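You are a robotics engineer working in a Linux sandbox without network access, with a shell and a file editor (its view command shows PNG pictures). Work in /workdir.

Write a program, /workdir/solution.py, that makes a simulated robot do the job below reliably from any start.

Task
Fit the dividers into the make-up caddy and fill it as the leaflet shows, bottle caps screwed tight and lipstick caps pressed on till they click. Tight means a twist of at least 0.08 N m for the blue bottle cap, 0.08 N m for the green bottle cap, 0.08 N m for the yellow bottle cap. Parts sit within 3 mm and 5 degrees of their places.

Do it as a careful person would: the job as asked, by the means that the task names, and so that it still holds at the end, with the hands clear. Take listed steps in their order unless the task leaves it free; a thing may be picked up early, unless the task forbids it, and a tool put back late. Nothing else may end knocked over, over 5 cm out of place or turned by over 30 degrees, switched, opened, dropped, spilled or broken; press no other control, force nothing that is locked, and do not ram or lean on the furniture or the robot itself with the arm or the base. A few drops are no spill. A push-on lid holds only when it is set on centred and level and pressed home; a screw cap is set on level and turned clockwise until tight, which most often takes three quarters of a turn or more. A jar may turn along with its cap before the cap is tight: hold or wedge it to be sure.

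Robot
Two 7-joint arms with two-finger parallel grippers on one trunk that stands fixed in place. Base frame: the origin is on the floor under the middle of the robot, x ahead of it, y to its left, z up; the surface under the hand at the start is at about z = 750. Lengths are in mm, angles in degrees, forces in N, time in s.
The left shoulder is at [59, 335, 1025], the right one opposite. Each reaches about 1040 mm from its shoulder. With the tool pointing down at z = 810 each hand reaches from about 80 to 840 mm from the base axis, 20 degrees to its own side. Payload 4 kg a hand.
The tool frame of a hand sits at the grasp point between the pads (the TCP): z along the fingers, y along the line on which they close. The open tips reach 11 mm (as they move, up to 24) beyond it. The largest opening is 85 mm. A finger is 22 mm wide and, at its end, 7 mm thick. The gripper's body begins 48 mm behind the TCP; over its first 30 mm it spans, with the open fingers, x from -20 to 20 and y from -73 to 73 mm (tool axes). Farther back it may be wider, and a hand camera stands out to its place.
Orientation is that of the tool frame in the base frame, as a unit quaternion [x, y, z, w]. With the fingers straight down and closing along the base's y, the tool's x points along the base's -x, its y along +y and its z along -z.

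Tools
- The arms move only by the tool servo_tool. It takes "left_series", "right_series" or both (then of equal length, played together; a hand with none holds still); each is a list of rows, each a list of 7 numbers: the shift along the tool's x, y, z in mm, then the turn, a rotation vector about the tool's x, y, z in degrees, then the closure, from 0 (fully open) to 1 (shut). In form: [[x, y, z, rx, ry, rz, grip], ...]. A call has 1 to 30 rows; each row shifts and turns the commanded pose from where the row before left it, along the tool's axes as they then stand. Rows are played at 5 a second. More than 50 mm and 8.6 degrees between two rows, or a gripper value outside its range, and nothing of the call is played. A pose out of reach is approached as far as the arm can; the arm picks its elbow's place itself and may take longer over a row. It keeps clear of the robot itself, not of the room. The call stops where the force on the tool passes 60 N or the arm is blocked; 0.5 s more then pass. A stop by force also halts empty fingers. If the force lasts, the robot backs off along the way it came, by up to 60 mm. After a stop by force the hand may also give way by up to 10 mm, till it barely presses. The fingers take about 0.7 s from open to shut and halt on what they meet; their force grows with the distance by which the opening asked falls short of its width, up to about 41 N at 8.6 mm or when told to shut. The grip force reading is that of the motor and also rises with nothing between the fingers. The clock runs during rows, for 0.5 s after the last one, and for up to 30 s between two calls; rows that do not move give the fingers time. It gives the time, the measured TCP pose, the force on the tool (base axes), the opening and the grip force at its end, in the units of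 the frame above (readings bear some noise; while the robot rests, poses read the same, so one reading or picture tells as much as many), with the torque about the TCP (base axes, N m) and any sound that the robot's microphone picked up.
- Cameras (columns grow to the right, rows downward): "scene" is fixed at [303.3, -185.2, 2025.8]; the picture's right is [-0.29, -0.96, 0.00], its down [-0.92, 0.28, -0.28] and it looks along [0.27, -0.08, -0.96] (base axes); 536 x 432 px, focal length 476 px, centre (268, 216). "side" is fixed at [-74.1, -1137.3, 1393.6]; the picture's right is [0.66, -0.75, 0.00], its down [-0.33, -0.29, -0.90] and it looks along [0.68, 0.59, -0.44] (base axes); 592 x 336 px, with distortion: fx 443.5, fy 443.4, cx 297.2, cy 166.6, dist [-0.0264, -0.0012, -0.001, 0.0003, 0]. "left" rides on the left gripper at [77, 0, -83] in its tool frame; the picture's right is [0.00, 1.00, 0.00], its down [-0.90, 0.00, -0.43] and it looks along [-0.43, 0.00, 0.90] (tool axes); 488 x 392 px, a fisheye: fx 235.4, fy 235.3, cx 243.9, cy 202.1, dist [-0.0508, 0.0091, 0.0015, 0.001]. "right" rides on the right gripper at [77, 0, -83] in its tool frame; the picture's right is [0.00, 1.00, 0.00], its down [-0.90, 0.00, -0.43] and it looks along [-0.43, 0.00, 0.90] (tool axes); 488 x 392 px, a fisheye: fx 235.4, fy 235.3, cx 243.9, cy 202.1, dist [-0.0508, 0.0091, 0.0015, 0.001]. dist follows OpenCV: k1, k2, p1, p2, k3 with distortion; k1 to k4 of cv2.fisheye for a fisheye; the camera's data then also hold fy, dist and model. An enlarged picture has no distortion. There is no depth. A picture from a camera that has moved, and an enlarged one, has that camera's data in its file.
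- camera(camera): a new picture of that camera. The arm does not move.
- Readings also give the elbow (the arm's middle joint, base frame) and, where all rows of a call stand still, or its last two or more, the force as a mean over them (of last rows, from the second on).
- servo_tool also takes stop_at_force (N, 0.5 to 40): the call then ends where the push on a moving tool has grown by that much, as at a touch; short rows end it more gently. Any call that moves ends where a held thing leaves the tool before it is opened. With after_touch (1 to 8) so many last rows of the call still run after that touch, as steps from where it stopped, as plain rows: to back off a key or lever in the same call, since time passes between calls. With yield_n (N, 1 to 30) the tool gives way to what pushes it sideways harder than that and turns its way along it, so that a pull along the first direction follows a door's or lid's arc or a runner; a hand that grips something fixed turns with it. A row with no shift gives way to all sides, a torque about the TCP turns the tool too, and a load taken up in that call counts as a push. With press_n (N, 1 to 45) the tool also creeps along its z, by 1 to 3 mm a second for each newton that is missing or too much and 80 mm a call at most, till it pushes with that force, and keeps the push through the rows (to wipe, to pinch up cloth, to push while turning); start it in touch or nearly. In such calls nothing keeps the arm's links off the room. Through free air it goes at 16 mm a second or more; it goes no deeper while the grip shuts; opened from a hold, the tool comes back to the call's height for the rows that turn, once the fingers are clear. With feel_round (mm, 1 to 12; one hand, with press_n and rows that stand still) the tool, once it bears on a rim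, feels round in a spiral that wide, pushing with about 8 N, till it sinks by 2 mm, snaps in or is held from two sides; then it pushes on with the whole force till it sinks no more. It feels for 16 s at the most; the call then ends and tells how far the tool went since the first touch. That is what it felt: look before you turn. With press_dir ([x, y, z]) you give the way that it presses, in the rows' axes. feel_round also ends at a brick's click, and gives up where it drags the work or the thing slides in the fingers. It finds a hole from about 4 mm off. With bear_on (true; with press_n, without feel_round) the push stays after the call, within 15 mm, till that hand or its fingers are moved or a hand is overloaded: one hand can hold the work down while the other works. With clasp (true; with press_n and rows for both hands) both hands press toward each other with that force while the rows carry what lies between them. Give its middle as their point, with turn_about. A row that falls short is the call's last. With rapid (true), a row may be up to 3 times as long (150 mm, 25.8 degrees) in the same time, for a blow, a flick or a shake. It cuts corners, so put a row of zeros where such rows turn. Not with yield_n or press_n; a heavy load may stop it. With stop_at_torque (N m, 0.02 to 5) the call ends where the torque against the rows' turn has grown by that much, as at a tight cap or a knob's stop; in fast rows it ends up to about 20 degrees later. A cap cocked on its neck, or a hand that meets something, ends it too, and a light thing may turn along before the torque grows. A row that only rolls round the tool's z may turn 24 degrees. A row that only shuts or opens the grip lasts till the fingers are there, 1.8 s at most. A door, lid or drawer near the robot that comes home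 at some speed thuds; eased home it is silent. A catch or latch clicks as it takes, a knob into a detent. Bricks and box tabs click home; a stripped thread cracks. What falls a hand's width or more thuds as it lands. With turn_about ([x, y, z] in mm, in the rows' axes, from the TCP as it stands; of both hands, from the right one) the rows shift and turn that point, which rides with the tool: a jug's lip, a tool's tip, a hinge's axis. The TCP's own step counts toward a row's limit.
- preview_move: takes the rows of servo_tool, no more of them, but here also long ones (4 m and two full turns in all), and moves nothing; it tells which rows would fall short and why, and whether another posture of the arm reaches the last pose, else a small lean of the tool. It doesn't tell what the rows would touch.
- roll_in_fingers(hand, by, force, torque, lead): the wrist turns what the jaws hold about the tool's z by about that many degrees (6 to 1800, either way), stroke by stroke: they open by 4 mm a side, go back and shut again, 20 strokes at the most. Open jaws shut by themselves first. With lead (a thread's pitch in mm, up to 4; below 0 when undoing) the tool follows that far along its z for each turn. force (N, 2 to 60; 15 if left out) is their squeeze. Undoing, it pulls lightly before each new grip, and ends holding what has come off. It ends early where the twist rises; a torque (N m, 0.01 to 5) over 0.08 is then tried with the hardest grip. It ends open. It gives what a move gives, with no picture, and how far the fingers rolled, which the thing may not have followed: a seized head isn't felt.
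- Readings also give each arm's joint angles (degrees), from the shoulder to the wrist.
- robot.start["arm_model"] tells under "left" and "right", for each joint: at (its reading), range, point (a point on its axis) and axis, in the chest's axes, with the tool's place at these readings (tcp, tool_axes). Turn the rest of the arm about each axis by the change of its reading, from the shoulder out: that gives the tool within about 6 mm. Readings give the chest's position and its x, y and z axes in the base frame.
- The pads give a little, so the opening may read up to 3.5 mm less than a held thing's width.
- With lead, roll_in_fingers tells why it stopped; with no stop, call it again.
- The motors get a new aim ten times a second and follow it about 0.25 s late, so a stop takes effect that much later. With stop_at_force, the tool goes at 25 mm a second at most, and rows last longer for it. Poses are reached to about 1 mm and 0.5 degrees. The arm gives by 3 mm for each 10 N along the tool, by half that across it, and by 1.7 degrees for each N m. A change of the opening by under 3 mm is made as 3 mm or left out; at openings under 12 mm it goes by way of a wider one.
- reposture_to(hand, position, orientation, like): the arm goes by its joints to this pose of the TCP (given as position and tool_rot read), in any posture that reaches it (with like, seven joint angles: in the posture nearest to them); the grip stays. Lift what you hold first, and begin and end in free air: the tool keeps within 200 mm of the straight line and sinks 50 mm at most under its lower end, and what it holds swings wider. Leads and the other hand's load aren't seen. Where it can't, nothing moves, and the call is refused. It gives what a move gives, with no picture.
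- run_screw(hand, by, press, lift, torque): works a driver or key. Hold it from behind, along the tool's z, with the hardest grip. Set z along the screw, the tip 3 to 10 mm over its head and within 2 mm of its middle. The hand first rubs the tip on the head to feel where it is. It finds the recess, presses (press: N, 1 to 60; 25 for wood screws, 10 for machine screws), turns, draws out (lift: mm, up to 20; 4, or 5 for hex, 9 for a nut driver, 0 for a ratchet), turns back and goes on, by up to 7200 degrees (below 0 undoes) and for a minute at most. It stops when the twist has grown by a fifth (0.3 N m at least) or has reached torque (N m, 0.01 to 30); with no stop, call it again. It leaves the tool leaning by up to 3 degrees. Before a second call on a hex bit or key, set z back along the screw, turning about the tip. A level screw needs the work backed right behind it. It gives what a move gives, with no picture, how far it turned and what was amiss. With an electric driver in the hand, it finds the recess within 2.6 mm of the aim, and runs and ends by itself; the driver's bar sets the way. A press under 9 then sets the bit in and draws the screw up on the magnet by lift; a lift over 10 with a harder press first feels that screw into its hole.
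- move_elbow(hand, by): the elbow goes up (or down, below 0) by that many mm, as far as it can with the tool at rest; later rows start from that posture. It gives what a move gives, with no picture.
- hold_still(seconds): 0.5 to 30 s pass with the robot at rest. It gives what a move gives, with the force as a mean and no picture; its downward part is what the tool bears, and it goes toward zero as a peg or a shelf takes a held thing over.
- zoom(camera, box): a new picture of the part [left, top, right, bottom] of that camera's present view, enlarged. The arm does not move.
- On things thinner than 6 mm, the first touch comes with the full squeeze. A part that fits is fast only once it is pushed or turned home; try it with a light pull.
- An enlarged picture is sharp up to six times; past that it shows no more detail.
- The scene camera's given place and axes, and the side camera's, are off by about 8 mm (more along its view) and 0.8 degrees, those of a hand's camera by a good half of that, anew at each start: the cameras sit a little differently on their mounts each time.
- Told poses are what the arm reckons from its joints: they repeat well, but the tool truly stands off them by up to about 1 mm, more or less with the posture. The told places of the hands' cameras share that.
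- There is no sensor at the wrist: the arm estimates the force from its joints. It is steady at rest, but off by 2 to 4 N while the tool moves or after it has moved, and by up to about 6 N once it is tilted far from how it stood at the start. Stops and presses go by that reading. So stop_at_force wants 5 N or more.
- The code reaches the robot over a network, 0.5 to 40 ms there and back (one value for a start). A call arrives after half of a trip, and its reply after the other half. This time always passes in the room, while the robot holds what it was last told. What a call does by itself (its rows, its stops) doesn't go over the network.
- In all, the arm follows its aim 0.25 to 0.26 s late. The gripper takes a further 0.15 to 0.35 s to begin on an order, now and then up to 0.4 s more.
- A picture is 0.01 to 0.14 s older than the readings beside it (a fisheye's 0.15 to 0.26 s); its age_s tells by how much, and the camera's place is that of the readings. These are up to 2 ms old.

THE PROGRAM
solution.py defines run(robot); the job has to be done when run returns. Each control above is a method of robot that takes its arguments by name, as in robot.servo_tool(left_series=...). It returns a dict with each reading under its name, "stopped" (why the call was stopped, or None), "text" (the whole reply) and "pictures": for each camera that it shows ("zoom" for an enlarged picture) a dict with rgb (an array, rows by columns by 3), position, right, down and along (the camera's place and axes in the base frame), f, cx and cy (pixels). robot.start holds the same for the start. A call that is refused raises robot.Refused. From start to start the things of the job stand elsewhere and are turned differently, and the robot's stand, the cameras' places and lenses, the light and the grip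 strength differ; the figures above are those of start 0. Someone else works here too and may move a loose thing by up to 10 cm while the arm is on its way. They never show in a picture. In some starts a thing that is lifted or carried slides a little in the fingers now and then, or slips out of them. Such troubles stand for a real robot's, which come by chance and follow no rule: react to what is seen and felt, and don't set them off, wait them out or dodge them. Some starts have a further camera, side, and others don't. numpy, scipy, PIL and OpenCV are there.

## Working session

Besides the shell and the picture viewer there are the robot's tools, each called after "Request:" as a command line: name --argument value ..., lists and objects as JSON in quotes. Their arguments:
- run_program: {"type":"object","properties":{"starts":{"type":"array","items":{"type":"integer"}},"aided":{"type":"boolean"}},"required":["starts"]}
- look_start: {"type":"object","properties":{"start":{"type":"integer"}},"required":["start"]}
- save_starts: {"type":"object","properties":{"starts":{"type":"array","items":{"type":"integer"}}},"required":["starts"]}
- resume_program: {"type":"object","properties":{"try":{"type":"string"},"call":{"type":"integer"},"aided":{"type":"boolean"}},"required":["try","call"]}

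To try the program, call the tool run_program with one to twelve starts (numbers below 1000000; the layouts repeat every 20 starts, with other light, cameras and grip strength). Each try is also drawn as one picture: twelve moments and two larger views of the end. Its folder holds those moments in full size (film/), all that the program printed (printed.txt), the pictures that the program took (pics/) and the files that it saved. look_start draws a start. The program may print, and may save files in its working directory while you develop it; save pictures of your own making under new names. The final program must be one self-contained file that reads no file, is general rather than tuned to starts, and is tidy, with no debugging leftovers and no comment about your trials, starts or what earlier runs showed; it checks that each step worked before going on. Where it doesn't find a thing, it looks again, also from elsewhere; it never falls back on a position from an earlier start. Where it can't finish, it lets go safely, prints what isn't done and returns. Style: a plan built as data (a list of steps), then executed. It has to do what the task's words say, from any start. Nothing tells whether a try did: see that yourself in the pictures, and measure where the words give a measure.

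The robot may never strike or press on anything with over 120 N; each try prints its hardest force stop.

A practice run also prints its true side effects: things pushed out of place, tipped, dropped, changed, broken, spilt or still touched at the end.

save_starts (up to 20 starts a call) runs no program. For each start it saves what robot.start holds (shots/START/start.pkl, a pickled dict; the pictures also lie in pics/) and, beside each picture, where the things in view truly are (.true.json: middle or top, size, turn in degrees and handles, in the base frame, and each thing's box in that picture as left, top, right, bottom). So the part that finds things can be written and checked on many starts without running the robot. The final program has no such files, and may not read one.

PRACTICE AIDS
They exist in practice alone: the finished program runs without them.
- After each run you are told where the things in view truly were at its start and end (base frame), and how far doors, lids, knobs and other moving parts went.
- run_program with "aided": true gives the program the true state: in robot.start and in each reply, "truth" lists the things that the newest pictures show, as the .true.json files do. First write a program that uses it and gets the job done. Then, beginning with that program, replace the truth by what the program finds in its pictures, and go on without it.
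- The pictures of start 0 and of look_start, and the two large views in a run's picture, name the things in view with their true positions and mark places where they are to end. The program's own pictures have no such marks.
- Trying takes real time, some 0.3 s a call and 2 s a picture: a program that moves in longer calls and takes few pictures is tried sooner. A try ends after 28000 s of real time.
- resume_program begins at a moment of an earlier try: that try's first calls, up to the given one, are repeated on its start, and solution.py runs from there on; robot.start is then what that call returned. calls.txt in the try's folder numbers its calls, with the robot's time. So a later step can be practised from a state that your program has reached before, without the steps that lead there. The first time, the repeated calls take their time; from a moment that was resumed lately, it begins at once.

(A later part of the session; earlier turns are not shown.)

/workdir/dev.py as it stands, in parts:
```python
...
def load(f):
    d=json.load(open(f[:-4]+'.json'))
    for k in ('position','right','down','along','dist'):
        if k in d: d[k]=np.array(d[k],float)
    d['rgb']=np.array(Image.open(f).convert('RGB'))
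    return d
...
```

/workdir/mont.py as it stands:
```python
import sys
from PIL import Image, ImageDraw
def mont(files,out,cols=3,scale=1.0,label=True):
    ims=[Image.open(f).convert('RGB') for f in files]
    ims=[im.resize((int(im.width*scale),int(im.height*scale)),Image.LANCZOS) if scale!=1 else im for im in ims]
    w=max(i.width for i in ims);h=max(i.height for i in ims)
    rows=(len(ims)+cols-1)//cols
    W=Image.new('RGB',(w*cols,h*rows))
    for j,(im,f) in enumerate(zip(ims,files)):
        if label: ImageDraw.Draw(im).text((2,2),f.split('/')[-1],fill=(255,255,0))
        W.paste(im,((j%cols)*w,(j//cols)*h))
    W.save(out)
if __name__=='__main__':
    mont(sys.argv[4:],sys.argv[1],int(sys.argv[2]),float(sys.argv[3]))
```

```bash
cd /workdir; cat > base.py <<'E'
import numpy as np, time, pickle
from scipy.spatial.transform import Rotation as Rot
def ori(yaw,tilt=0):
    return Rot.from_euler('z',yaw,degrees=True)*Rot.from_quat([0,1,0,0])*Rot.from_euler('y',tilt,degrees=True)
class R:
    def __init__(s,robot):
        s.r=robot; s.last=robot.start; s.g={'left':0,'right':0}; s.yt={'left':(0,0),'right':(0,0)}
        s.cmd={h:s.pose(h) for h in s.g}; s.log=[]
    def pose(s,h): return np.array(s.last[h+'_position']),Rot.from_quat(s.last[h+'_tool_rot'])
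    def rows(s,h,rows,**kw):
        rows=[[float(x) for x in r] for r in rows]
        for k in range(0,len(rows),30):
            s.last=s.r.servo_tool(**{h+'_series':rows[k:k+30]},**kw)
    def go(s,h,p,yaw,tilt=0,g=None,step=40,still=2,**kw):
        p0,q0=s.cmd[h]; p=np.array(p,float); y0,t0=s.yt[h]
        if g is not None: s.g[h]=g
        n=int(max(1,np.ceil(np.linalg.norm(p-p0)/step),np.ceil(np.hypot(yaw-y0,tilt-t0)/7)))
        rows=[];qq=q0
        for i in range(1,n+1):
            q=ori(y0+(yaw-y0)*i/n,t0+(tilt-t0)*i/n)
            rows.append(list(qq.inv().apply((p-p0)/n))+list((qq.inv()*q).as_rotvec(degrees=True))+[s.g[h]])
            qq=q
        rows+=[[0]*6+[s.g[h]]]*still
        s.rows(h,rows,**kw); s.yt[h]=(yaw,tilt); s.cmd[h]=(p,q)
        s.err(h,p,q,'go')
        if s.last['stopped'] or np.linalg.norm(s.pose(h)[0]-p)>3: s.cmd[h]=s.pose(h)
    def grip(s,h,w):
        s.g[h]=float(np.clip(1-w/85.2,0,1)); s.rows(h,[[0]*6+[s.g[h]]]); print('grip',s.last[h+'_grip_width'],s.last[h+'_grasp_force'])
    def err(s,h,p,q,tag):
        print(tag,h,s.last['time'],s.last['stopped'],np.round(s.pose(h)[0]-p,1),np.round((q.inv()*s.pose(h)[1]).as_rotvec(degrees=True),2),s.last[h+'_joint angles'][6],s.last[h+'_grip_width'],s.last[h+'_ft_force'])
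    def shot(s,h,box=None,tag=''):
        o=s.r.zoom(camera=h,box=[int(b) for b in box]) if box is not None else s.r.camera(camera=h)
        c=o['pictures']['zoom' if box is not None else h]
        s.log.append(dict(c,hand=h,tag=tag,read={k:v for k,v in s.last.items() if k not in('pictures','text')}))
    def zoom(s,h,P,rad,tag=''):
        p,q=s.pose(h); d=q.inv().apply(np.array(P)-p)-[77,0,-83]
        x,y,z=d[1],d@[-.902,0,-.431],d@[-.431,0,.902]
        r=np.hypot(x,y);th=np.arctan2(r,z);td=th*(1-.0508*th**2+.0091*th**4)
        u,v=243.9+235.4*td*x/r,202.1+235.4*td*y/r; half=235*np.arcsin(min(.9,rad/np.linalg.norm(d)))
        s.shot(h,[max(0,u-half),max(0,v-half),min(488,u+half),min(392,v+half)],tag)
    def save(s): pickle.dump(s.log,open('log.pkl','wb'))
def T(robot,name): return [t for t in robot.start['truth'] if t['name']==name]
E
cat base.py > solution.py; cat >> solution.py <<'E'
def run(robot):
    a=R(robot)
    c=T(robot,'cream make-up caddy')[0]; C=np.array(c['centre']); cy=np.radians(c['yaw'])
    a.go('left',[330,130,900],0)
    a.go('right',[330,-150,900],-90,0)
    for h in ('left','right'):
        for w in (85,50,20,0):
            a.grip(h,w); robot.hold_still(seconds=.5)
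            if w in (85,20): a.shot(h,None,'f')
            a.shot(h,[124,152,364,392],'f')
        a.grip(h,85)
    a.go('right',[330,-100,900],-270,0)
    a.go('right',[330,-100,930],-270,55)
    a.zoom('right',[330,130,980],130)
    a.go('left',[330,130,900],90)
    a.zoom('right',[330,130,980],130)
    a.zoom('right',[330,130,920],80)
    a.grip('left',26)
    a.zoom('right',[330,130,920],80)
    a.go('right',[330,-300,950],-180,0)
    # caddy by its wall
    W=C+[-np.sin(cy)*39.5,np.cos(cy)*39.5,0]; yaw=c['yaw']
    a.go('left',[W[0],W[1],880],yaw); a.grip('left',25)
    a.go('left',[W[0],W[1],795],yaw,step=15)
    a.grip('left',0)
    a.go('left',[W[0],W[1],880],yaw,step=15)
    a.shot('left')
    a.go('left',[360,0,880],90)
    a.go('left',[360,0,800],90)
    a.go('left',[360,0,780],90,step=2,stop_at_force=6,still=0); print(a.last['text'])
    a.grip('left',25)
    a.go('left',[360,0,880],90)
    for yaw in (0,90,180):
        a.go('left',[400,0,860],yaw); a.zoom('left',[400,0,780],95)
    a.save()
E
```

```text
(no output)
```

Request:
run_program --starts '[0]' --aided true

```text
start 0: the program crashed; ended at 35 s after 35 calls; force stops 0; side effects: none; picture: runs/007_start0/film.png
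truly, at the start (base frame, mm): cream make-up caddy middle [613.0, -8.0, 775.0], turned 97.0 degrees; long pink divider middle [756.0, 247.0, 780.0], turned -93.0 degrees; short pink divider middle [754.0, 199.0, 780.0], turned -93.0 degrees; short pink divider middle [752.0, 151.0, 780.0], turned -93.0 degrees; red lipstick middle [545.0, 282.0, 791.0], turned -18.0 degrees; orange lipstick middle [620.0, 112.0, 791.0], turned -112.0 degrees; purple lipstick middle [780.0, -51.0, 791.0], turned -65.0 degrees; blue lotion bottle middle [786.0, -302.0, 792.0], turned 108.0 degrees; green lotion bottle middle [547.0, -312.0, 792.0], turned -108.0 degrees; yellow lotion bottle middle [694.0, -87.0, 792.0], turned -90.0 degrees; red lipstick cap middle [693.0, -371.0, 773.0], turned 135.0 degrees; orange lipstick cap middle [647.0, -211.0, 773.0], turned -115.0 degrees; purple lipstick cap middle [559.0, -380.0, 773.0], turned 82.0 degrees; blue bottle cap middle [709.0, -155.0, 766.0], turned -21.0 degrees; green bottle cap middle [584.0, 189.0, 766.0], turned -168.0 degrees; yellow bottle cap middle [753.0, -211.0, 766.0], turned 115.0 degrees
truly, at the end (base frame, mm): cream make-up caddy middle [613.0, -8.0, 775.0], turned 97.0 degrees; long pink divider middle [756.0, 247.0, 780.0], turned -93.0 degrees; short pink divider middle [754.0, 199.0, 780.0], turned -93.0 degrees; short pink divider middle [752.0, 151.0, 780.0], turned -93.0 degrees; red lipstick middle [545.0, 282.0, 791.0], turned -18.0 degrees; orange lipstick middle [620.0, 112.0, 791.0], turned -112.0 degrees; purple lipstick middle [780.0, -51.0, 791.0], turned -65.0 degrees; blue lotion bottle middle [786.0, -302.0, 792.0], turned 108.0 degrees; green lotion bottle middle [547.0, -312.0,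 792.0], turned -108.0 degrees; yellow lotion bottle middle [694.0, -87.0, 792.0], turned -90.0 degrees; red lipstick cap middle [693.0, -371.0, 773.0], turned 135.0 degrees; orange lipstick cap middle [647.0, -211.0, 773.0], turned -115.0 degrees; purple lipstick cap middle [559.0, -380.0, 773.0], turned 82.0 degrees; blue bottle cap middle [709.0, -155.0, 766.0], turned -21.0 degrees; green bottle cap middle [584.0, 189.0, 766.0], turned -168.0 degrees; yellow bottle cap middle [753.0, -211.0, 766.0], turned 115.0 degrees
go left 2.4 None [-0.2  0.  -0.1] [0.   0.   0.11] 120.0 85.1 [1.0, -1.5, 0.9]
go right 5.9 None [-0.4  0.1  0.7] [ 0.    0.   -0.16] 32.7 85.1 [-0.4, -0.7, -0.3]
grip 85.1 0.0
grip 50.5 0.1
grip 20.5 0.0
grip 0.0 29.7
grip 84.8 0.0
grip 85.1 0.0
grip 50.5 0.0
grip 20.1 0.0
grip 0.0 30.6
grip 85.1 0.0
go right 33.1 None [0.3 0.2 0.3] [ 0.   -0.16 -0.32] -132.4 85.1 [-2.4, -0.5, 0.3]
go right 34.7 None [  0.2   0.6 -15.4] [ -0.03 -29.11  -0.11] -151.4 85.1 [-0.3, -0.6, 0.8]
Traceback (most recent call last):
  File "solution.py", line 56, in run
    a.zoom('right',[330,130,980],130)
    ~~~~~~^^^^^^^^^^^^^^^^^^^^^^^^^^^
  File "solution.py", line 40, in zoom
    s.shot(h,[max(0,u-half),max(0,v-half),min(488,u+half),min(392,v+half)],tag)
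    ~~~~~~^^^^^^^^^^^^^^^^^^^^^^^^^^^^^^^^^^^^^^^^^^^^^^^^^^^^^^^^^^^^^^^^^^^^^
  File "solution.py", line 32, in shot
    o=s.r.zoom(camera=h,box=[int(b) for b in box]) if box is not None else s.r.camera(camera=h)
      ~~~~~~~~^^^^^^^^^^^^^^^^^^^^^^^^^^^^^^^^^^^^
Refused: 393 is not a number from 0 to 392
```

```bash
cd /workdir; ls runs/007_start0; grep -E "^go|^grip" runs/007_start0/printed.txt | head -28;  python3 mont.py v/m.png 5 .8 $(ls runs/007_start0/pics/*.png | grep -v 000_)
```

```text
calls.txt
film
film.png
pics
printed.txt
solution.py
go left 2.4 None [-0.2  0.  -0.1] [0.   0.   0.11] 120.0 85.1 [1.0, -1.5, 0.9]
go right 5.9 None [-0.4  0.1  0.7] [ 0.    0.   -0.16] 32.7 85.1 [-0.4, -0.7, -0.3]
grip 85.1 0.0
grip 50.5 0.1
grip 20.5 0.0
grip 0.0 29.7
grip 84.8 0.0
grip 85.1 0.0
grip 50.5 0.0
grip 20.1 0.0
grip 0.0 30.6
grip 85.1 0.0
go right 33.1 None [0.3 0.2 0.3] [ 0.   -0.16 -0.32] -132.4 85.1 [-2.4, -0.5, 0.3]
go right 34.7 None [  0.2   0.6 -15.4] [ -0.03 -29.11  -0.11] -151.4 85.1 [-0.3, -0.6, 0.8]
```

View /workdir/v/m.png

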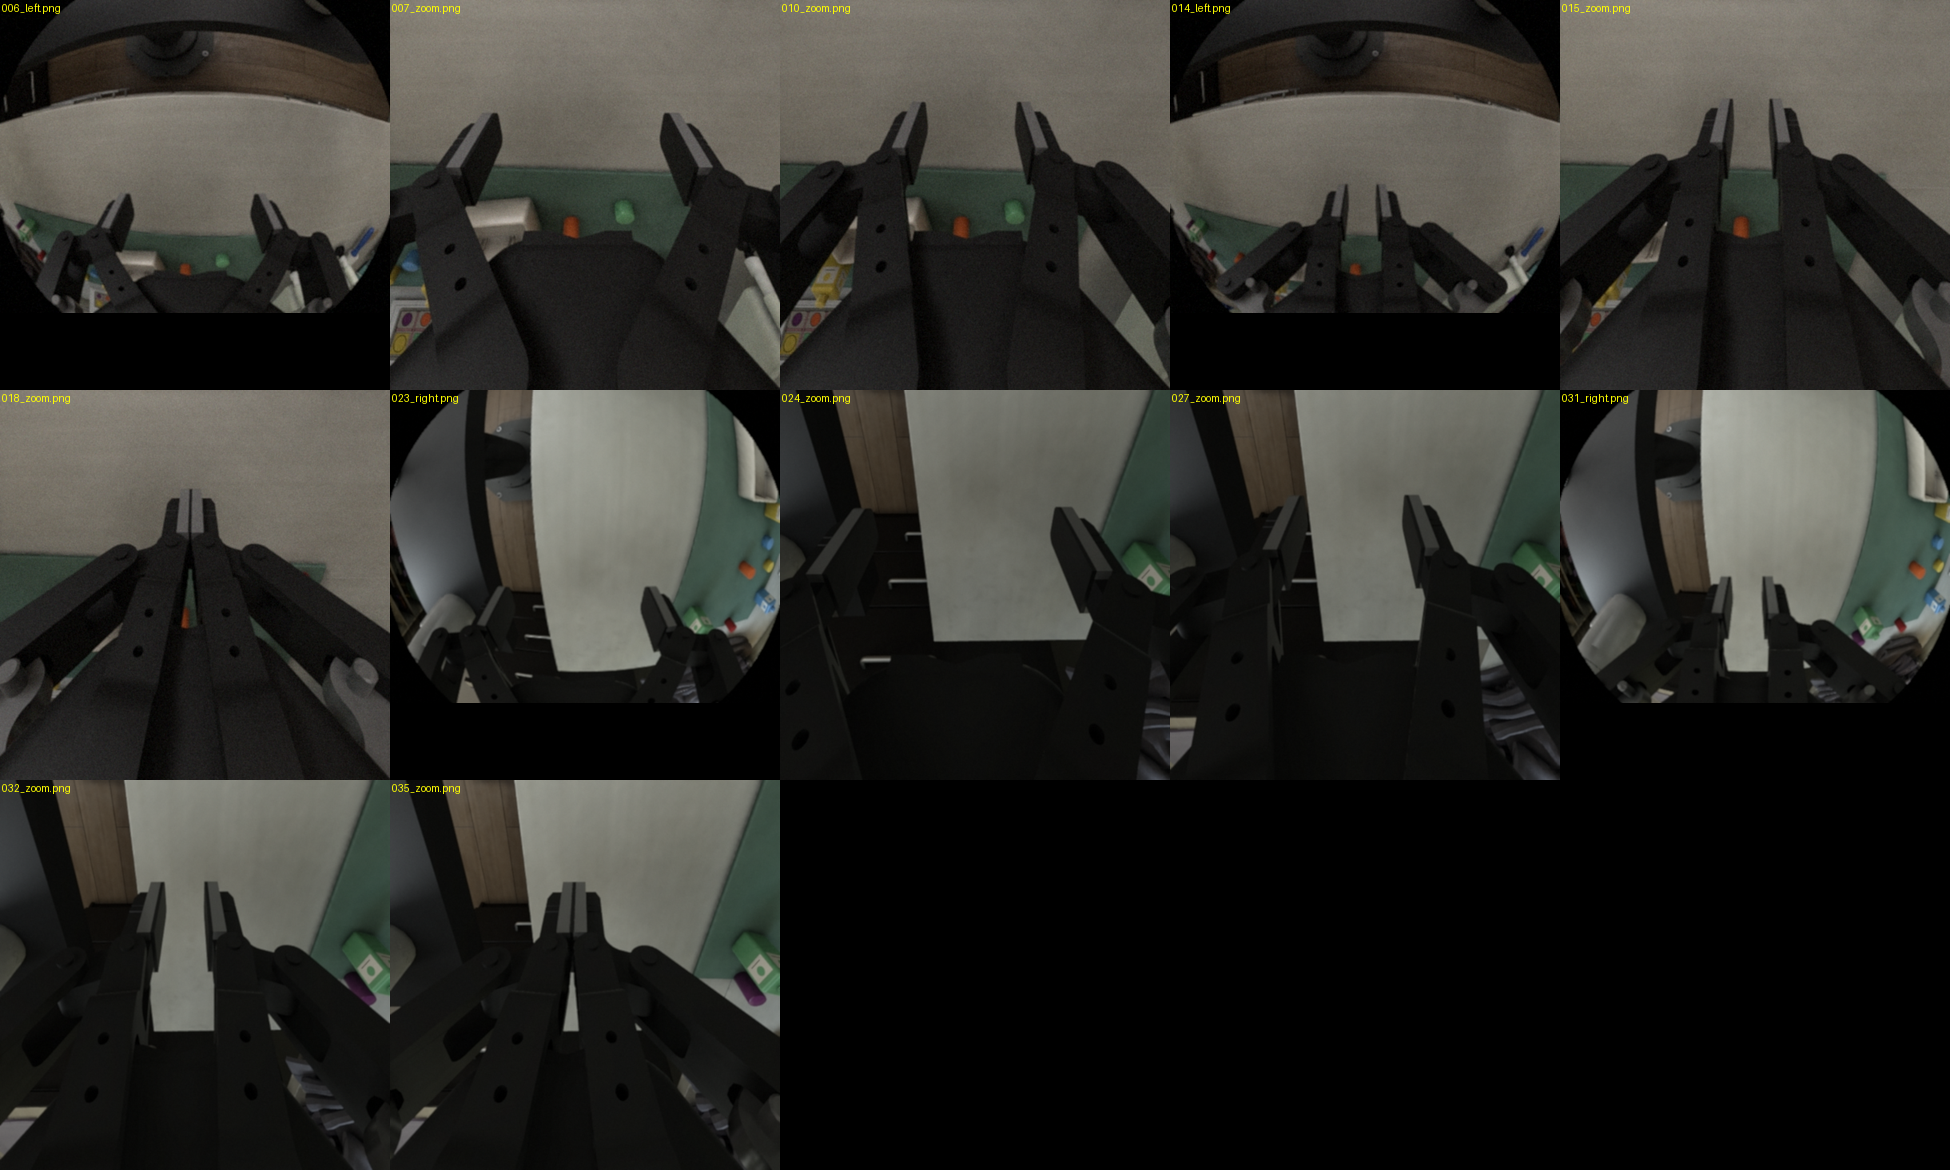

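```bash
cd /workdir; python3 - <<'E'
s=open('solution.py').read()
i=s.index("    for h in ('left','right'):\n        for w");j=s.index("    # caddy by")
s=s[:i]+'''    a.go('right',[330,-90,900],-90,85)
    a.zoom('right',[330,130,980],130)
    a.zoom('right',[330,130,920],80)
    a.go('left',[330,130,900],90)
    a.zoom('right',[330,130,980],130)
    a.zoom('right',[330,130,920],80)
    a.grip('left',26)
    a.zoom('right',[330,130,920],80)
    a.go('right',[330,-300,950],-180,0)
'''+s[j:]
open('solution.py','w').write(s)
E
```

```text
(no output)
```

Request:
run_program --starts '[0]' --aided true

```text
start 0: the program ran to its end; ended at 44 s after 28 calls; force stops 0; side effects: none; picture: runs/008_start0/film.png
truly, at the start (base frame, mm): cream make-up caddy middle [613.0, -8.0, 775.0], turned 97.0 degrees; long pink divider middle [756.0, 247.0, 780.0], turned -93.0 degrees; short pink divider middle [754.0, 199.0, 780.0], turned -93.0 degrees; short pink divider middle [752.0, 151.0, 780.0], turned -93.0 degrees; red lipstick middle [545.0, 282.0, 791.0], turned -18.0 degrees; orange lipstick middle [620.0, 112.0, 791.0], turned -112.0 degrees; purple lipstick middle [780.0, -51.0, 791.0], turned -65.0 degrees; blue lotion bottle middle [786.0, -302.0, 792.0], turned 108.0 degrees; green lotion bottle middle [547.0, -312.0, 792.0], turned -108.0 degrees; yellow lotion bottle middle [694.0, -87.0, 792.0], turned -90.0 degrees; red lipstick cap middle [693.0, -371.0, 773.0], turned 135.0 degrees; orange lipstick cap middle [647.0, -211.0, 773.0], turned -115.0 degrees; purple lipstick cap middle [559.0, -380.0, 773.0], turned 82.0 degrees; blue bottle cap middle [709.0, -155.0, 766.0], turned -21.0 degrees; green bottle cap middle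 [584.0, 189.0, 766.0], turned -168.0 degrees; yellow bottle cap middle [753.0, -211.0, 766.0], turned 115.0 degrees
truly, at the end (base frame, mm): cream make-up caddy middle [400.0, 0.0, 769.0], turned 90.0 degrees; long pink divider middle [756.0, 247.0, 780.0], turned -93.0 degrees; short pink divider middle [754.0, 199.0, 780.0], turned -93.0 degrees; short pink divider middle [752.0, 151.0, 780.0], turned -93.0 degrees; red lipstick middle [545.0, 282.0, 791.0], turned -18.0 degrees; orange lipstick middle [620.0, 112.0, 791.0], turned -112.0 degrees; purple lipstick middle [780.0, -51.0, 791.0], turned -65.0 degrees; blue lotion bottle middle [786.0, -302.0, 792.0], turned 108.0 degrees; green lotion bottle middle [547.0, -312.0, 792.0], turned -108.0 degrees; yellow lotion bottle middle [694.0, -87.0, 792.0], turned -90.0 degrees; red lipstick cap middle [693.0, -371.0, 773.0], turned 135.0 degrees; orange lipstick cap middle [647.0, -211.0, 773.0], turned -115.0 degrees; purple lipstick cap middle [559.0, -380.0, 773.0], turned 82.0 degrees; blue bottle cap middle [709.0, -155.0, 766.0], turned -21.0 degrees; green bottle cap middle [584.0, 189.0, 766.0], turned -168.0 degrees; yellow bottle cap middle [753.0, -211.0, 766.0], turned 115.0 degrees
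go left 2.4 None [-0.1  0.1  0.6] [0.   0.   0.11] 120.1 85.1 [1.3, -1.5, -0.1]
go right 5.9 None [-0.4 -0.4  0.1] [-0.08 -0.08  0.  ] 32.5 85.1 [-1.1, 0.0, 0.4]
go right 9.4 None [-0.4 -0.2  0.7] [ 0.11  0.07 -0.12] 90.1 85.1 [-0.3, 1.3, 1.8]
go left 13.1 None [ 0.4  0.  -0.1] [-0.08 -0.08  0.16] 42.7 85.1 [1.8, 0.4, 0.8]
grip 25.7 0.0
go right 16.2 None [  0.8 184.8 -43.9] [ 51.86  61.91 -66.81] 84.2 85.1 [-0.8, 0.8, 2.3]
go left 18.7 None [-0.1  0.3 -0.8] [-0.25  0.07  0.11] 41.0 25.7 [0.9, -0.6, 1.3]
grip 25.7 0.1
go left 21.6 None [ 0.2  0.1 -0.7] [-0.25  0.07  0.11] 39.8 25.7 [1.7, 0.6, 0.2]
grip 5.3 39.3
go left 25.0 None [-0.3 -0.3 -0.7] [ 0.01 -0.16  0.11] 40.9 5.0 [2.0, 0.8, -3.5]
go left 27.2 None [-0.6  0.6 -0.6] [-0.16  0.   -0.  ] 29.2 5.0 [0.2, 0.4, -3.4]
go left 28.5 None [ 0.3  0.1 -0.7] [-0.16  0.   -0.  ] 25.7 5.0 [0.8, 0.5, -0.9]
go left 30.7 stopped in row 8 (left hand): the force on the tool changed by as much as was asked; the commanded pose now lies on the row's line, as far along as the tool got [0.4 0.8 8.8] [-0.  0. -0.] 25.2 5.0 [1.3, -0.4, -1.9]
time: 30.7
left_position: [360.4, 0.8, 788.8]
left_tool_rot: [0.707, -0.707, 0.0, 0.0]
left_ft_force: [1.3, -0.4, -1.9]
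left_moment: [0.33, 0.32, 0.04]
left_grip_width: 5.0
left_grasp_force: 39.1
left_joint angles: [35.3, 40.4, -18.1, 105.2, 19.3, 37.4, 25.2]
left_elbow: [284.0, 178.0, 1347.0]
right_position: [331.2, -115.3, 906.1]
right_tool_rot: [0.61, 0.505, 0.468, -0.392]
right_ft_force: [-0.1, 1.0, 1.3]
right_moment: [-0.2, -0.06, 0.26]
right_grip_width: 85.1
right_grasp_force: 0.0
right_joint angles: [-64.3, 86.0, -69.4, 145.0, 19.7, -2.2, 84.2]
right_elbow: [233.1, -712.1, 1060.0]
left joints allow a turn about the tool's z of: [190.0, -270.0]
chest position: [0.2, 0.0, 1024.6]
chest axes: [[1.0, 0.0, 0.0], [0.0, 1.0, 0.0], [0.0, 0.0, 1.0]]
stopped in row 8 (left hand): the force on the tool changed by as much as was asked; the commanded pose now lies on the row's line, as far along as the tool got
grip 24.8 0.0
go left 33.6 None [-0.4 -1.1  0. ] [ 0.    0.16 -0.  ] 28.8 24.8 [1.5, -0.3, 0.3]
go left 37.1 None [-0.5 -0.8 -0.1] [0.23 0.   0.11] 106.5 24.8 [0.5, 0.0, -0.5]
go left 40.7 None [-0.3 -1.   0. ] [-0.16  0.    0.16] 32.3 24.8 [0.7, -0.5, 0.4]
go left 44.3 None [ 0.1 -0.6  0.4] [-0.23  0.    0.34] -41.8 24.8 [0.8, 0.6, -0.7]
```

```bash
cd /workdir; ls runs/008_start0; grep -E "^go|^grip" runs/008_start0/printed.txt | head -12;  python3 mont.py v/m.png 3 1 $(ls runs/008_start0/pics/*.png | grep -v 000_)
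```

```text
calls.txt
film
film.png
log.pkl
pics
printed.txt
solution.py
go left 2.4 None [-0.1  0.1  0.6] [0.   0.   0.11] 120.1 85.1 [1.3, -1.5, -0.1]
go right 5.9 None [-0.4 -0.4  0.1] [-0.08 -0.08  0.  ] 32.5 85.1 [-1.1, 0.0, 0.4]
go right 9.4 None [-0.4 -0.2  0.7] [ 0.11  0.07 -0.12] 90.1 85.1 [-0.3, 1.3, 1.8]
go left 13.1 None [ 0.4  0.  -0.1] [-0.08 -0.08  0.16] 42.7 85.1 [1.8, 0.4, 0.8]
grip 25.7 0.0
go right 16.2 None [  0.8 184.8 -43.9] [ 51.86  61.91 -66.81] 84.2 85.1 [-0.8, 0.8, 2.3]
go left 18.7 None [-0.1  0.3 -0.8] [-0.25  0.07  0.11] 41.0 25.7 [0.9, -0.6, 1.3]
grip 25.7 0.1
go left 21.6 None [ 0.2  0.1 -0.7] [-0.25  0.07  0.11] 39.8 25.7 [1.7, 0.6, 0.2]
grip 5.3 39.3
go left 25.0 None [-0.3 -0.3 -0.7] [ 0.01 -0.16  0.11] 40.9 5.0 [2.0, 0.8, -3.5]
go left 27.2 None [-0.6  0.6 -0.6] [-0.16  0.   -0.  ] 29.2 5.0 [0.2, 0.4, -3.4]
```

View /workdir/v/m.png

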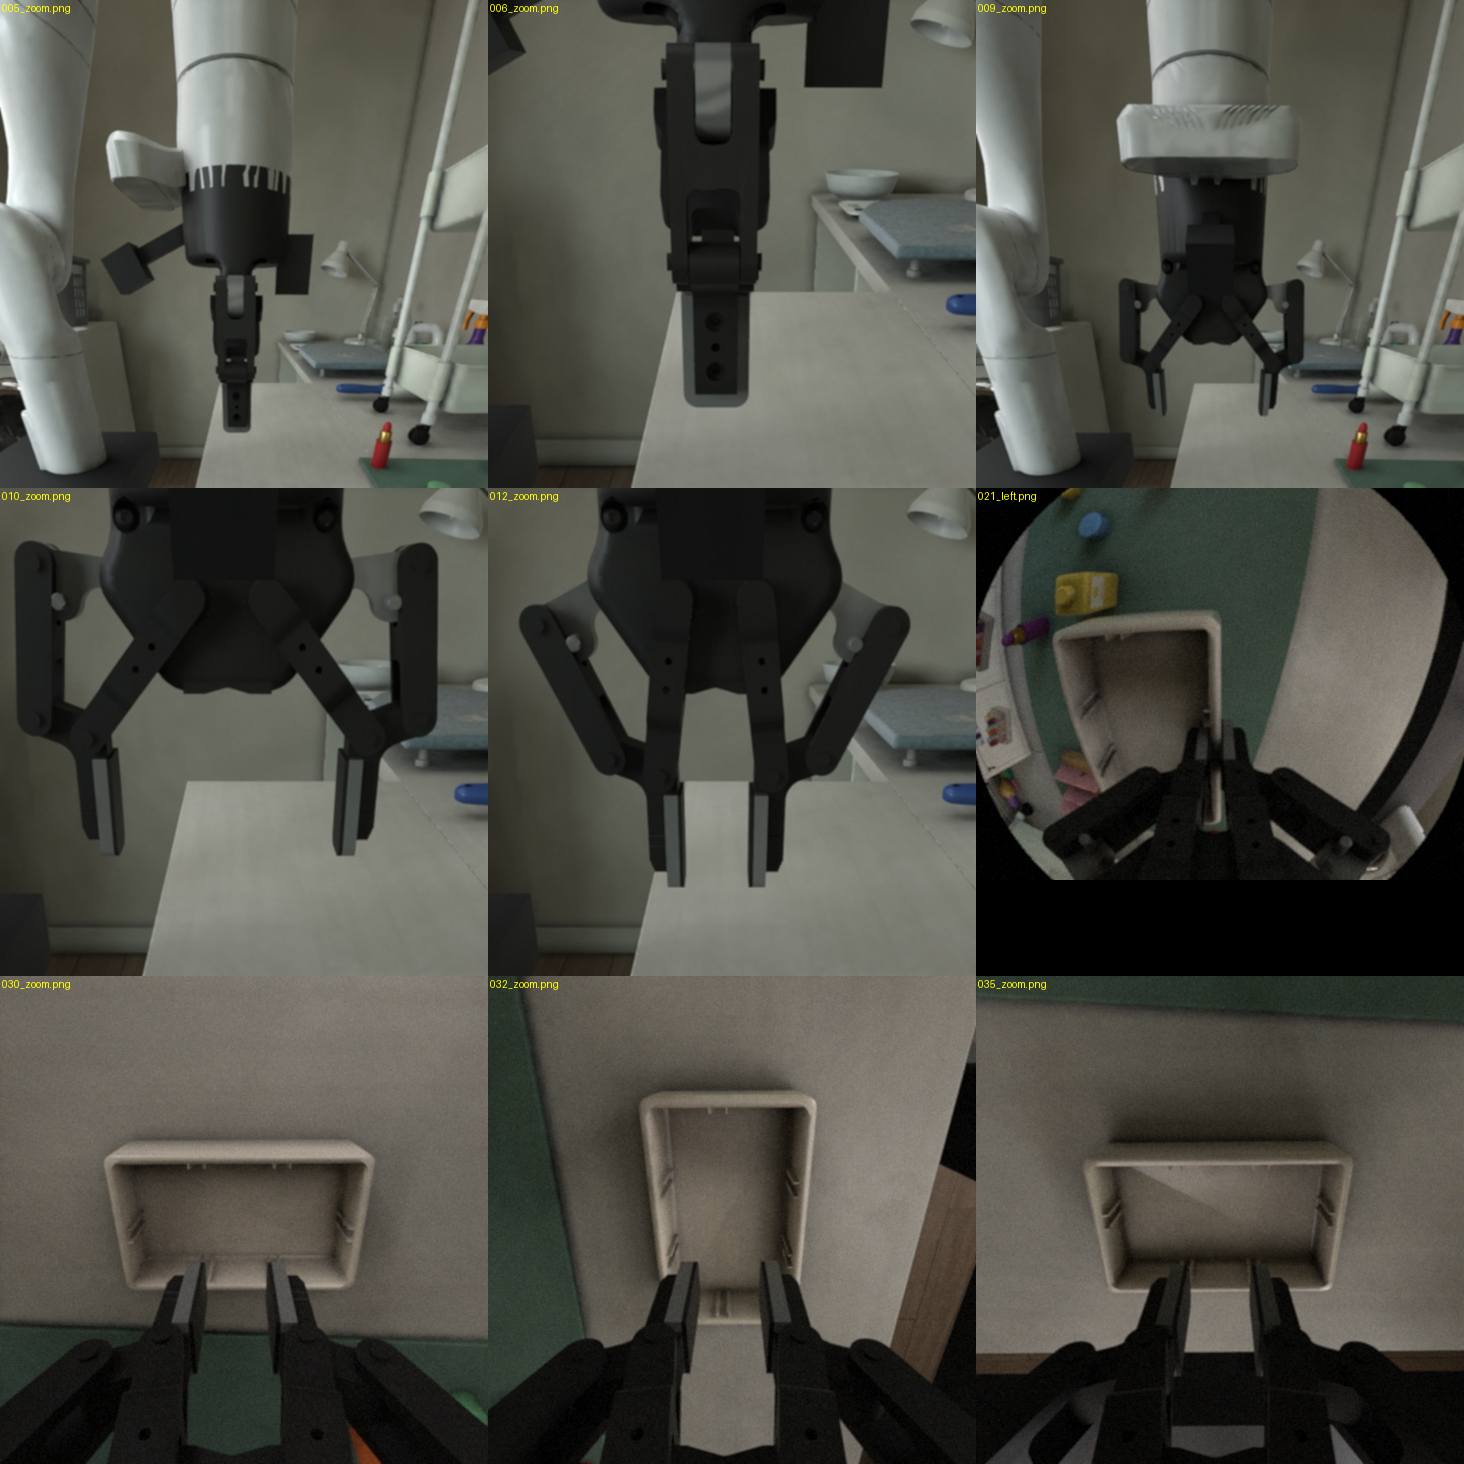

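```bash
cd /workdir; python3 - <<'E'
s=open('base.py').read()
s=s.replace("print(tag,h,","s.txt.append(str((tag,h,").replace("s.last[h+'_ft_force'])\n    def shot","s.last[h+'_ft_force'])))\n        if np.linalg.norm(s.pose(h)[0]-p)>3 and not s.last['stopped']: print('short',h,p,s.yt[h])\n    def shot")
s=s.replace("s.log=[]","s.log=[]; s.txt=[]").replace("; print('grip',s.last[h+'_grip_width'],s.last[h+'_grasp_force'])","")
s=s.replace("def save(s): ","def save(s): open('moves.txt','w').write('\\n'.join(s.txt)); ")
s=s.replace("o=s.r.zoom(camera=h,box","s.last=s.r.hold_still(seconds=.5)\n        o=s.r.zoom(camera=h,box")
open('base.py','w').write(s)
E
cat base.py > solution.py; cat >> solution.py <<'E'
def run(robot):
    a=R(robot)
    c=T(robot,'cream make-up caddy')[0]; C=np.array(c['centre']); cy=np.radians(c['yaw'])
    S={'left':1,'right':-1}
    for h,m in S.items(): a.go(h,[500,300*m,960],0,-25); a.shot(h,None,'survey')
    for h,m in S.items():
        a.go(h,[500,100*m,960],0,-25); a.shot(h,None,'survey')
        a.go(h,[500,110*m,960],90*m,0)
        a.go(h,[600,110*m,960],180*m,15); a.shot(h,None,'survey')
        a.go(h,[600,310*m,960],180*m,15); a.shot(h,None,'survey')
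        a.go(h,[400,200*m,900],90*m,30)
        a.go(h,[370,100*m,810],90*m,35)
        for w in (85,45,14):
            a.grip(h,w); a.shot(h,[134,180,354,392] if w>20 else [154,180,334,360],'finger')
        a.shot(h,None,'fingerfull')
        a.grip(h,85)
        a.go(h,[400,150*m,900],90*m,0)
        d=C[:2]-[59,335*m]; az=np.degrees(np.arctan2(d[1],d[0]))
        if np.linalg.norm(d)<655:
            for psi,t,z in ((40,0,860),(130,0,860),(130,25,880),(220,0,860),(220,-20,850),(310,0,860)):
                yaw=az+psi*m; off=-np.array([np.cos(np.radians(yaw)),np.sin(np.radians(yaw))])*(-30 if t>=0 else 0)
                a.go(h,[C[0]+off[0],C[1]+off[1],z],yaw,t); a.zoom(h,C+[0,0,10],88,'mat')
        a.go(h,[380,330*m,930],180*m,0)
    h='left' if C[1]>-20 else 'right'; m=S[h]
    n=np.array([-np.sin(cy),np.cos(cy),0]); sh=np.array([59,335*m,0])
    sg=1 if np.linalg.norm(C+n-sh)<np.linalg.norm(C-n-sh) else -1
    W=C+sg*39.5*n; az=np.degrees(np.arctan2(*(W-sh)[[1,0]]))
    yaw=m*(((m*(c['yaw']-az))-90)%180+90)+az
    if np.linalg.norm((W-sh)[:2])<715:
        a.go(h,[W[0],W[1],870],yaw); a.grip(h,25)
        a.go(h,[W[0],W[1],795],yaw,step=15)
        a.grip(h,0)
        a.go(h,[W[0],W[1],870],yaw,step=25)
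        y2=90*m if abs(yaw-90*m)<abs(yaw-270*m) else 270*m
        n2=Rot.from_euler('z',y2-yaw,degrees=True).apply(sg*n)*39.5
        a.go(h,[380+n2[0],0,870],y2)
        a.go(h,[380+n2[0],0,796],y2)
        a.go(h,[380+n2[0],0,780],y2,step=2,stop_at_force=6,still=0)
        a.grip(h,25)
        a.go(h,[380+n2[0],0,870],y2)
        for h in (h,'left' if h=='right' else 'right'):
            m=S[h]
            for yaw in (270,180,90,0):
                off=30*np.array([np.cos(np.radians(yaw*m)),np.sin(np.radians(yaw*m))])
                a.go(h,[380+off[0],off[1],855],yaw*m); a.zoom(h,[380,0,780],88,'desk')
            a.go(h,[380,330*m,930],90*m,0)
    a.save()
E
```

```text
(no output)
```

Request:
run_program --starts '[2,11,15]' --aided true

```text
start 2: the program ran to its end; ended at 186 s after 130 calls; force stops 0; side effects: none; picture: runs/009_start2/film.png
truly, at the start (base frame, mm): cream make-up caddy middle [551.0, 0.0, 775.0], turned 133.0 degrees; long pink divider middle [693.0, 282.0, 780.0], turned -87.0 degrees; short pink divider middle [695.0, 234.0, 780.0], turned -87.0 degrees; short pink divider middle [698.0, 186.0, 780.0], turned -87.0 degrees; red lipstick middle [577.0, 156.0, 791.0], turned 76.0 degrees; orange lipstick middle [626.0, 207.0, 791.0], turned -155.0 degrees; purple lipstick middle [524.0, 303.0, 791.0], turned -10.0 degrees; blue lotion bottle middle [666.0, -139.0, 792.0], turned 37.0 degrees; green lotion bottle middle [771.0, -167.0, 792.0], turned 152.0 degrees; yellow lotion bottle middle [772.0, 143.0, 792.0], turned -134.0 degrees; red lipstick cap middle [798.0, -338.0, 773.0], turned -176.0 degrees; orange lipstick cap middle [700.0, -197.0, 773.0], turned 36.0 degrees; purple lipstick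 cap middle [727.0, -271.0, 773.0], turned 9.0 degrees; blue bottle cap middle [514.0, -281.0, 766.0], turned 130.0 degrees; green bottle cap middle [523.0, -163.0, 766.0], turned -106.0 degrees; yellow bottle cap middle [510.0, -213.0, 766.0], turned 163.0 degrees
truly, at the end (base frame, mm): cream make-up caddy middle [379.0, -1.0, 769.0], turned 90.0 degrees; long pink divider middle [693.0, 282.0, 780.0], turned -87.0 degrees; short pink divider middle [695.0, 234.0, 780.0], turned -87.0 degrees; short pink divider middle [698.0, 186.0, 780.0], turned -87.0 degrees; red lipstick middle [577.0, 156.0, 791.0], turned 76.0 degrees; orange lipstick middle [626.0, 207.0, 791.0], turned -155.0 degrees; purple lipstick middle [524.0, 303.0, 791.0], turned -10.0 degrees; blue lotion bottle middle [666.0, -139.0, 792.0], turned 37.0 degrees; green lotion bottle middle [771.0, -167.0, 792.0], turned 152.0 degrees; yellow lotion bottle middle [772.0, 143.0, 792.0], turned -134.0 degrees; red lipstick cap middle [798.0, -338.0, 773.0], turned -176.0 degrees; orange lipstick cap middle [700.0, -197.0, 773.0], turned 36.0 degrees; purple lipstick cap middle [727.0, -271.0, 773.0], turned 9.0 degrees; blue bottle cap middle [514.0, -281.0, 766.0], turned 130.0 degrees; green bottle cap middle [523.0, -163.0, 766.0], turned -106.0 degrees; yellow bottle cap middle [510.0, -213.0, 766.0], turned 163.0 degrees

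start 11: the program ran to its end; ended at 182 s after 130 calls; force stops 0; side effects: none; picture: runs/009_start11/film.png
truly, at the start (base frame, mm): cream make-up caddy middle [528.0, -87.0, 775.0], turned 178.0 degrees; long pink divider middle [670.0, 271.0, 780.0], turned -88.0 degrees; short pink divider middle [672.0, 223.0, 780.0], turned -88.0 degrees; short pink divider middle [674.0, 175.0, 780.0], turned -88.0 degrees; red lipstick middle [495.0, 49.0, 791.0], turned 93.0 degrees; orange lipstick middle [674.0, 364.0, 761.0], turned -178.0 degrees; purple lipstick middle [518.0, 225.0, 791.0], turned -16.0 degrees; blue lotion bottle middle [529.0, -329.0, 792.0], turned -47.0 degrees; green lotion bottle middle [751.0, -236.0, 792.0], turned -28.0 degrees; yellow lotion bottle middle [739.0, 115.0, 792.0], turned -167.0 degrees; red lipstick cap middle [665.0, -118.0, 773.0], turned 133.0 degrees; orange lipstick cap middle [617.0, -225.0, 773.0], turned -5.0 degrees; purple lipstick cap middle [816.0, -337.0, 767.0], turned 141.0 degrees; blue bottle cap middle [751.0, -149.0, 766.0], turned 170.0 degrees; green bottle cap middle [487.0, 281.0, 766.0], turned -6.0 degrees; yellow bottle cap middle [552.0, 123.0, 766.0], turned 168.0 degrees
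truly, at the end (base frame, mm): cream make-up caddy middle [379.0, -1.0, 769.0], turned 90.0 degrees; long pink divider middle [670.0, 271.0, 780.0], turned -88.0 degrees; short pink divider middle [672.0, 223.0, 780.0], turned -88.0 degrees; short pink divider middle [674.0, 175.0, 780.0], turned -88.0 degrees; red lipstick middle [495.0, 49.0, 791.0], turned 93.0 degrees; orange lipstick middle [674.0, 364.0, 761.0], turned -178.0 degrees; purple lipstick middle [518.0, 225.0, 791.0], turned -16.0 degrees; blue lotion bottle middle [529.0, -329.0, 792.0], turned -47.0 degrees; green lotion bottle middle [751.0, -236.0, 792.0], turned -28.0 degrees; yellow lotion bottle middle [739.0, 115.0, 792.0], turned -167.0 degrees; red lipstick cap middle [665.0, -118.0, 773.0], turned 133.0 degrees; orange lipstick cap middle [617.0, -225.0, 773.0], turned -5.0 degrees; purple lipstick cap middle [816.0, -337.0, 767.0], turned 141.0 degrees; blue bottle cap middle [751.0, -149.0, 766.0], turned 170.0 degrees; green bottle cap middle [487.0, 281.0, 766.0], turned -6.0 degrees; yellow bottle cap middle [552.0, 123.0, 766.0], turned 168.0 degrees

start 15: the program ran to its end; ended at 185 s after 130 calls; force stops 0; side effects: none; picture: runs/009_start15/film.png
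truly, at the start (base frame, mm): cream make-up caddy middle [532.0, -14.0, 775.0], turned -43.0 degrees; long pink divider middle [707.0, 205.0, 780.0], turned -90.0 degrees; short pink divider middle [707.0, 157.0, 780.0], turned -90.0 degrees; short pink divider middle [706.0, 109.0, 780.0], turned -90.0 degrees; red lipstick middle [502.0, 187.0, 791.0], turned 157.0 degrees; orange lipstick middle [505.0, 252.0, 791.0], turned -37.0 degrees; purple lipstick middle [674.0, 305.0, 761.0], turned -2.0 degrees; blue lotion bottle middle [582.0, -189.0, 792.0], turned 155.0 degrees; green lotion bottle middle [844.0, -331.0, 766.0], turned 33.0 degrees; yellow lotion bottle middle [634.0, -279.0, 792.0], turned -10.0 degrees; red lipstick cap middle [626.0, -429.0, 773.0], turned 6.0 degrees; orange lipstick cap middle [487.0, -328.0, 773.0], turned 116.0 degrees; purple lipstick cap middle [699.0, -119.0, 773.0], turned -38.0 degrees; blue bottle cap middle [539.0, -394.0, 766.0], turned -112.0 degrees; green bottle cap middle [557.0, 148.0, 766.0], turned 180.0 degrees; yellow bottle cap middle [699.0, -28.0, 766.0], turned -26.0 degrees
truly, at the end (base frame, mm): cream make-up caddy middle [379.0, 0.0, 769.0], turned -90.0 degrees; long pink divider middle [707.0, 205.0, 780.0], turned -90.0 degrees; short pink divider middle [707.0, 157.0, 780.0], turned -90.0 degrees; short pink divider middle [706.0, 109.0, 780.0], turned -90.0 degrees; red lipstick middle [502.0, 187.0, 791.0], turned 157.0 degrees; orange lipstick middle [505.0, 252.0, 791.0], turned -37.0 degrees; purple lipstick middle [674.0, 305.0, 761.0], turned -2.0 degrees; blue lotion bottle middle [582.0, -189.0, 792.0], turned 155.0 degrees; green lotion bottle middle [844.0, -331.0, 766.0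], turned 33.0 degrees; yellow lotion bottle middle [634.0, -279.0, 792.0], turned -10.0 degrees; red lipstick cap middle [626.0, -429.0, 773.0], turned 6.0 degrees; orange lipstick cap middle [487.0, -328.0, 773.0], turned 116.0 degrees; purple lipstick cap middle [699.0, -119.0, 773.0], turned -38.0 degrees; blue bottle cap middle [539.0, -394.0, 766.0], turned -112.0 degrees; green bottle cap middle [557.0, 148.0, 766.0], turned 180.0 degrees; yellow bottle cap middle [699.0, -28.0, 766.0], turned -26.0 degrees
```

```bash
cd /workdir; ls runs
```

```text
002_start1
003_start0
004_start0
005_start0
006_start0
007_start0
008_start0
009_start11
009_start15
009_start2
```

```bash
cd /workdir; cat >> dev.py <<'E'
import pickle,glob
def logs(pat): return {f.split('/')[1]:pickle.load(open(f,'rb')) for f in sorted(glob.glob(f'runs/{pat}/log.pkl'))}
def sheet(ims,out='v/m.png',cols=4,scale=1,gain=1.0):
    ims=[cv2.resize(np.clip(i*gain,0,255).astype(np.uint8),None,fx=scale,fy=scale,interpolation=cv2.INTER_AREA if scale<1 else cv2.INTER_CUBIC) for i in ims]
    w=max(i.shape[1] for i in ims);h=max(i.shape[0] for i in ims)
    W=np.zeros((h*((len(ims)+cols-1)//cols),w*cols,3),np.uint8)
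    for j,i in enumerate(ims): W[(j//cols)*h:(j//cols)*h+i.shape[0],(j%cols)*w:(j%cols)*w+i.shape[1]]=i
    Image.fromarray(W).save(out)
E
python3 -c "
from dev import *
L=logs('009_start15')['009_start15']
sheet([c['rgb'] for c in L if c['tag']=='survey']+[c['rgb'] for c in L if c['tag'].startswith('finger')][:4],gain=1.3)
"
```

```text
(no output)
```

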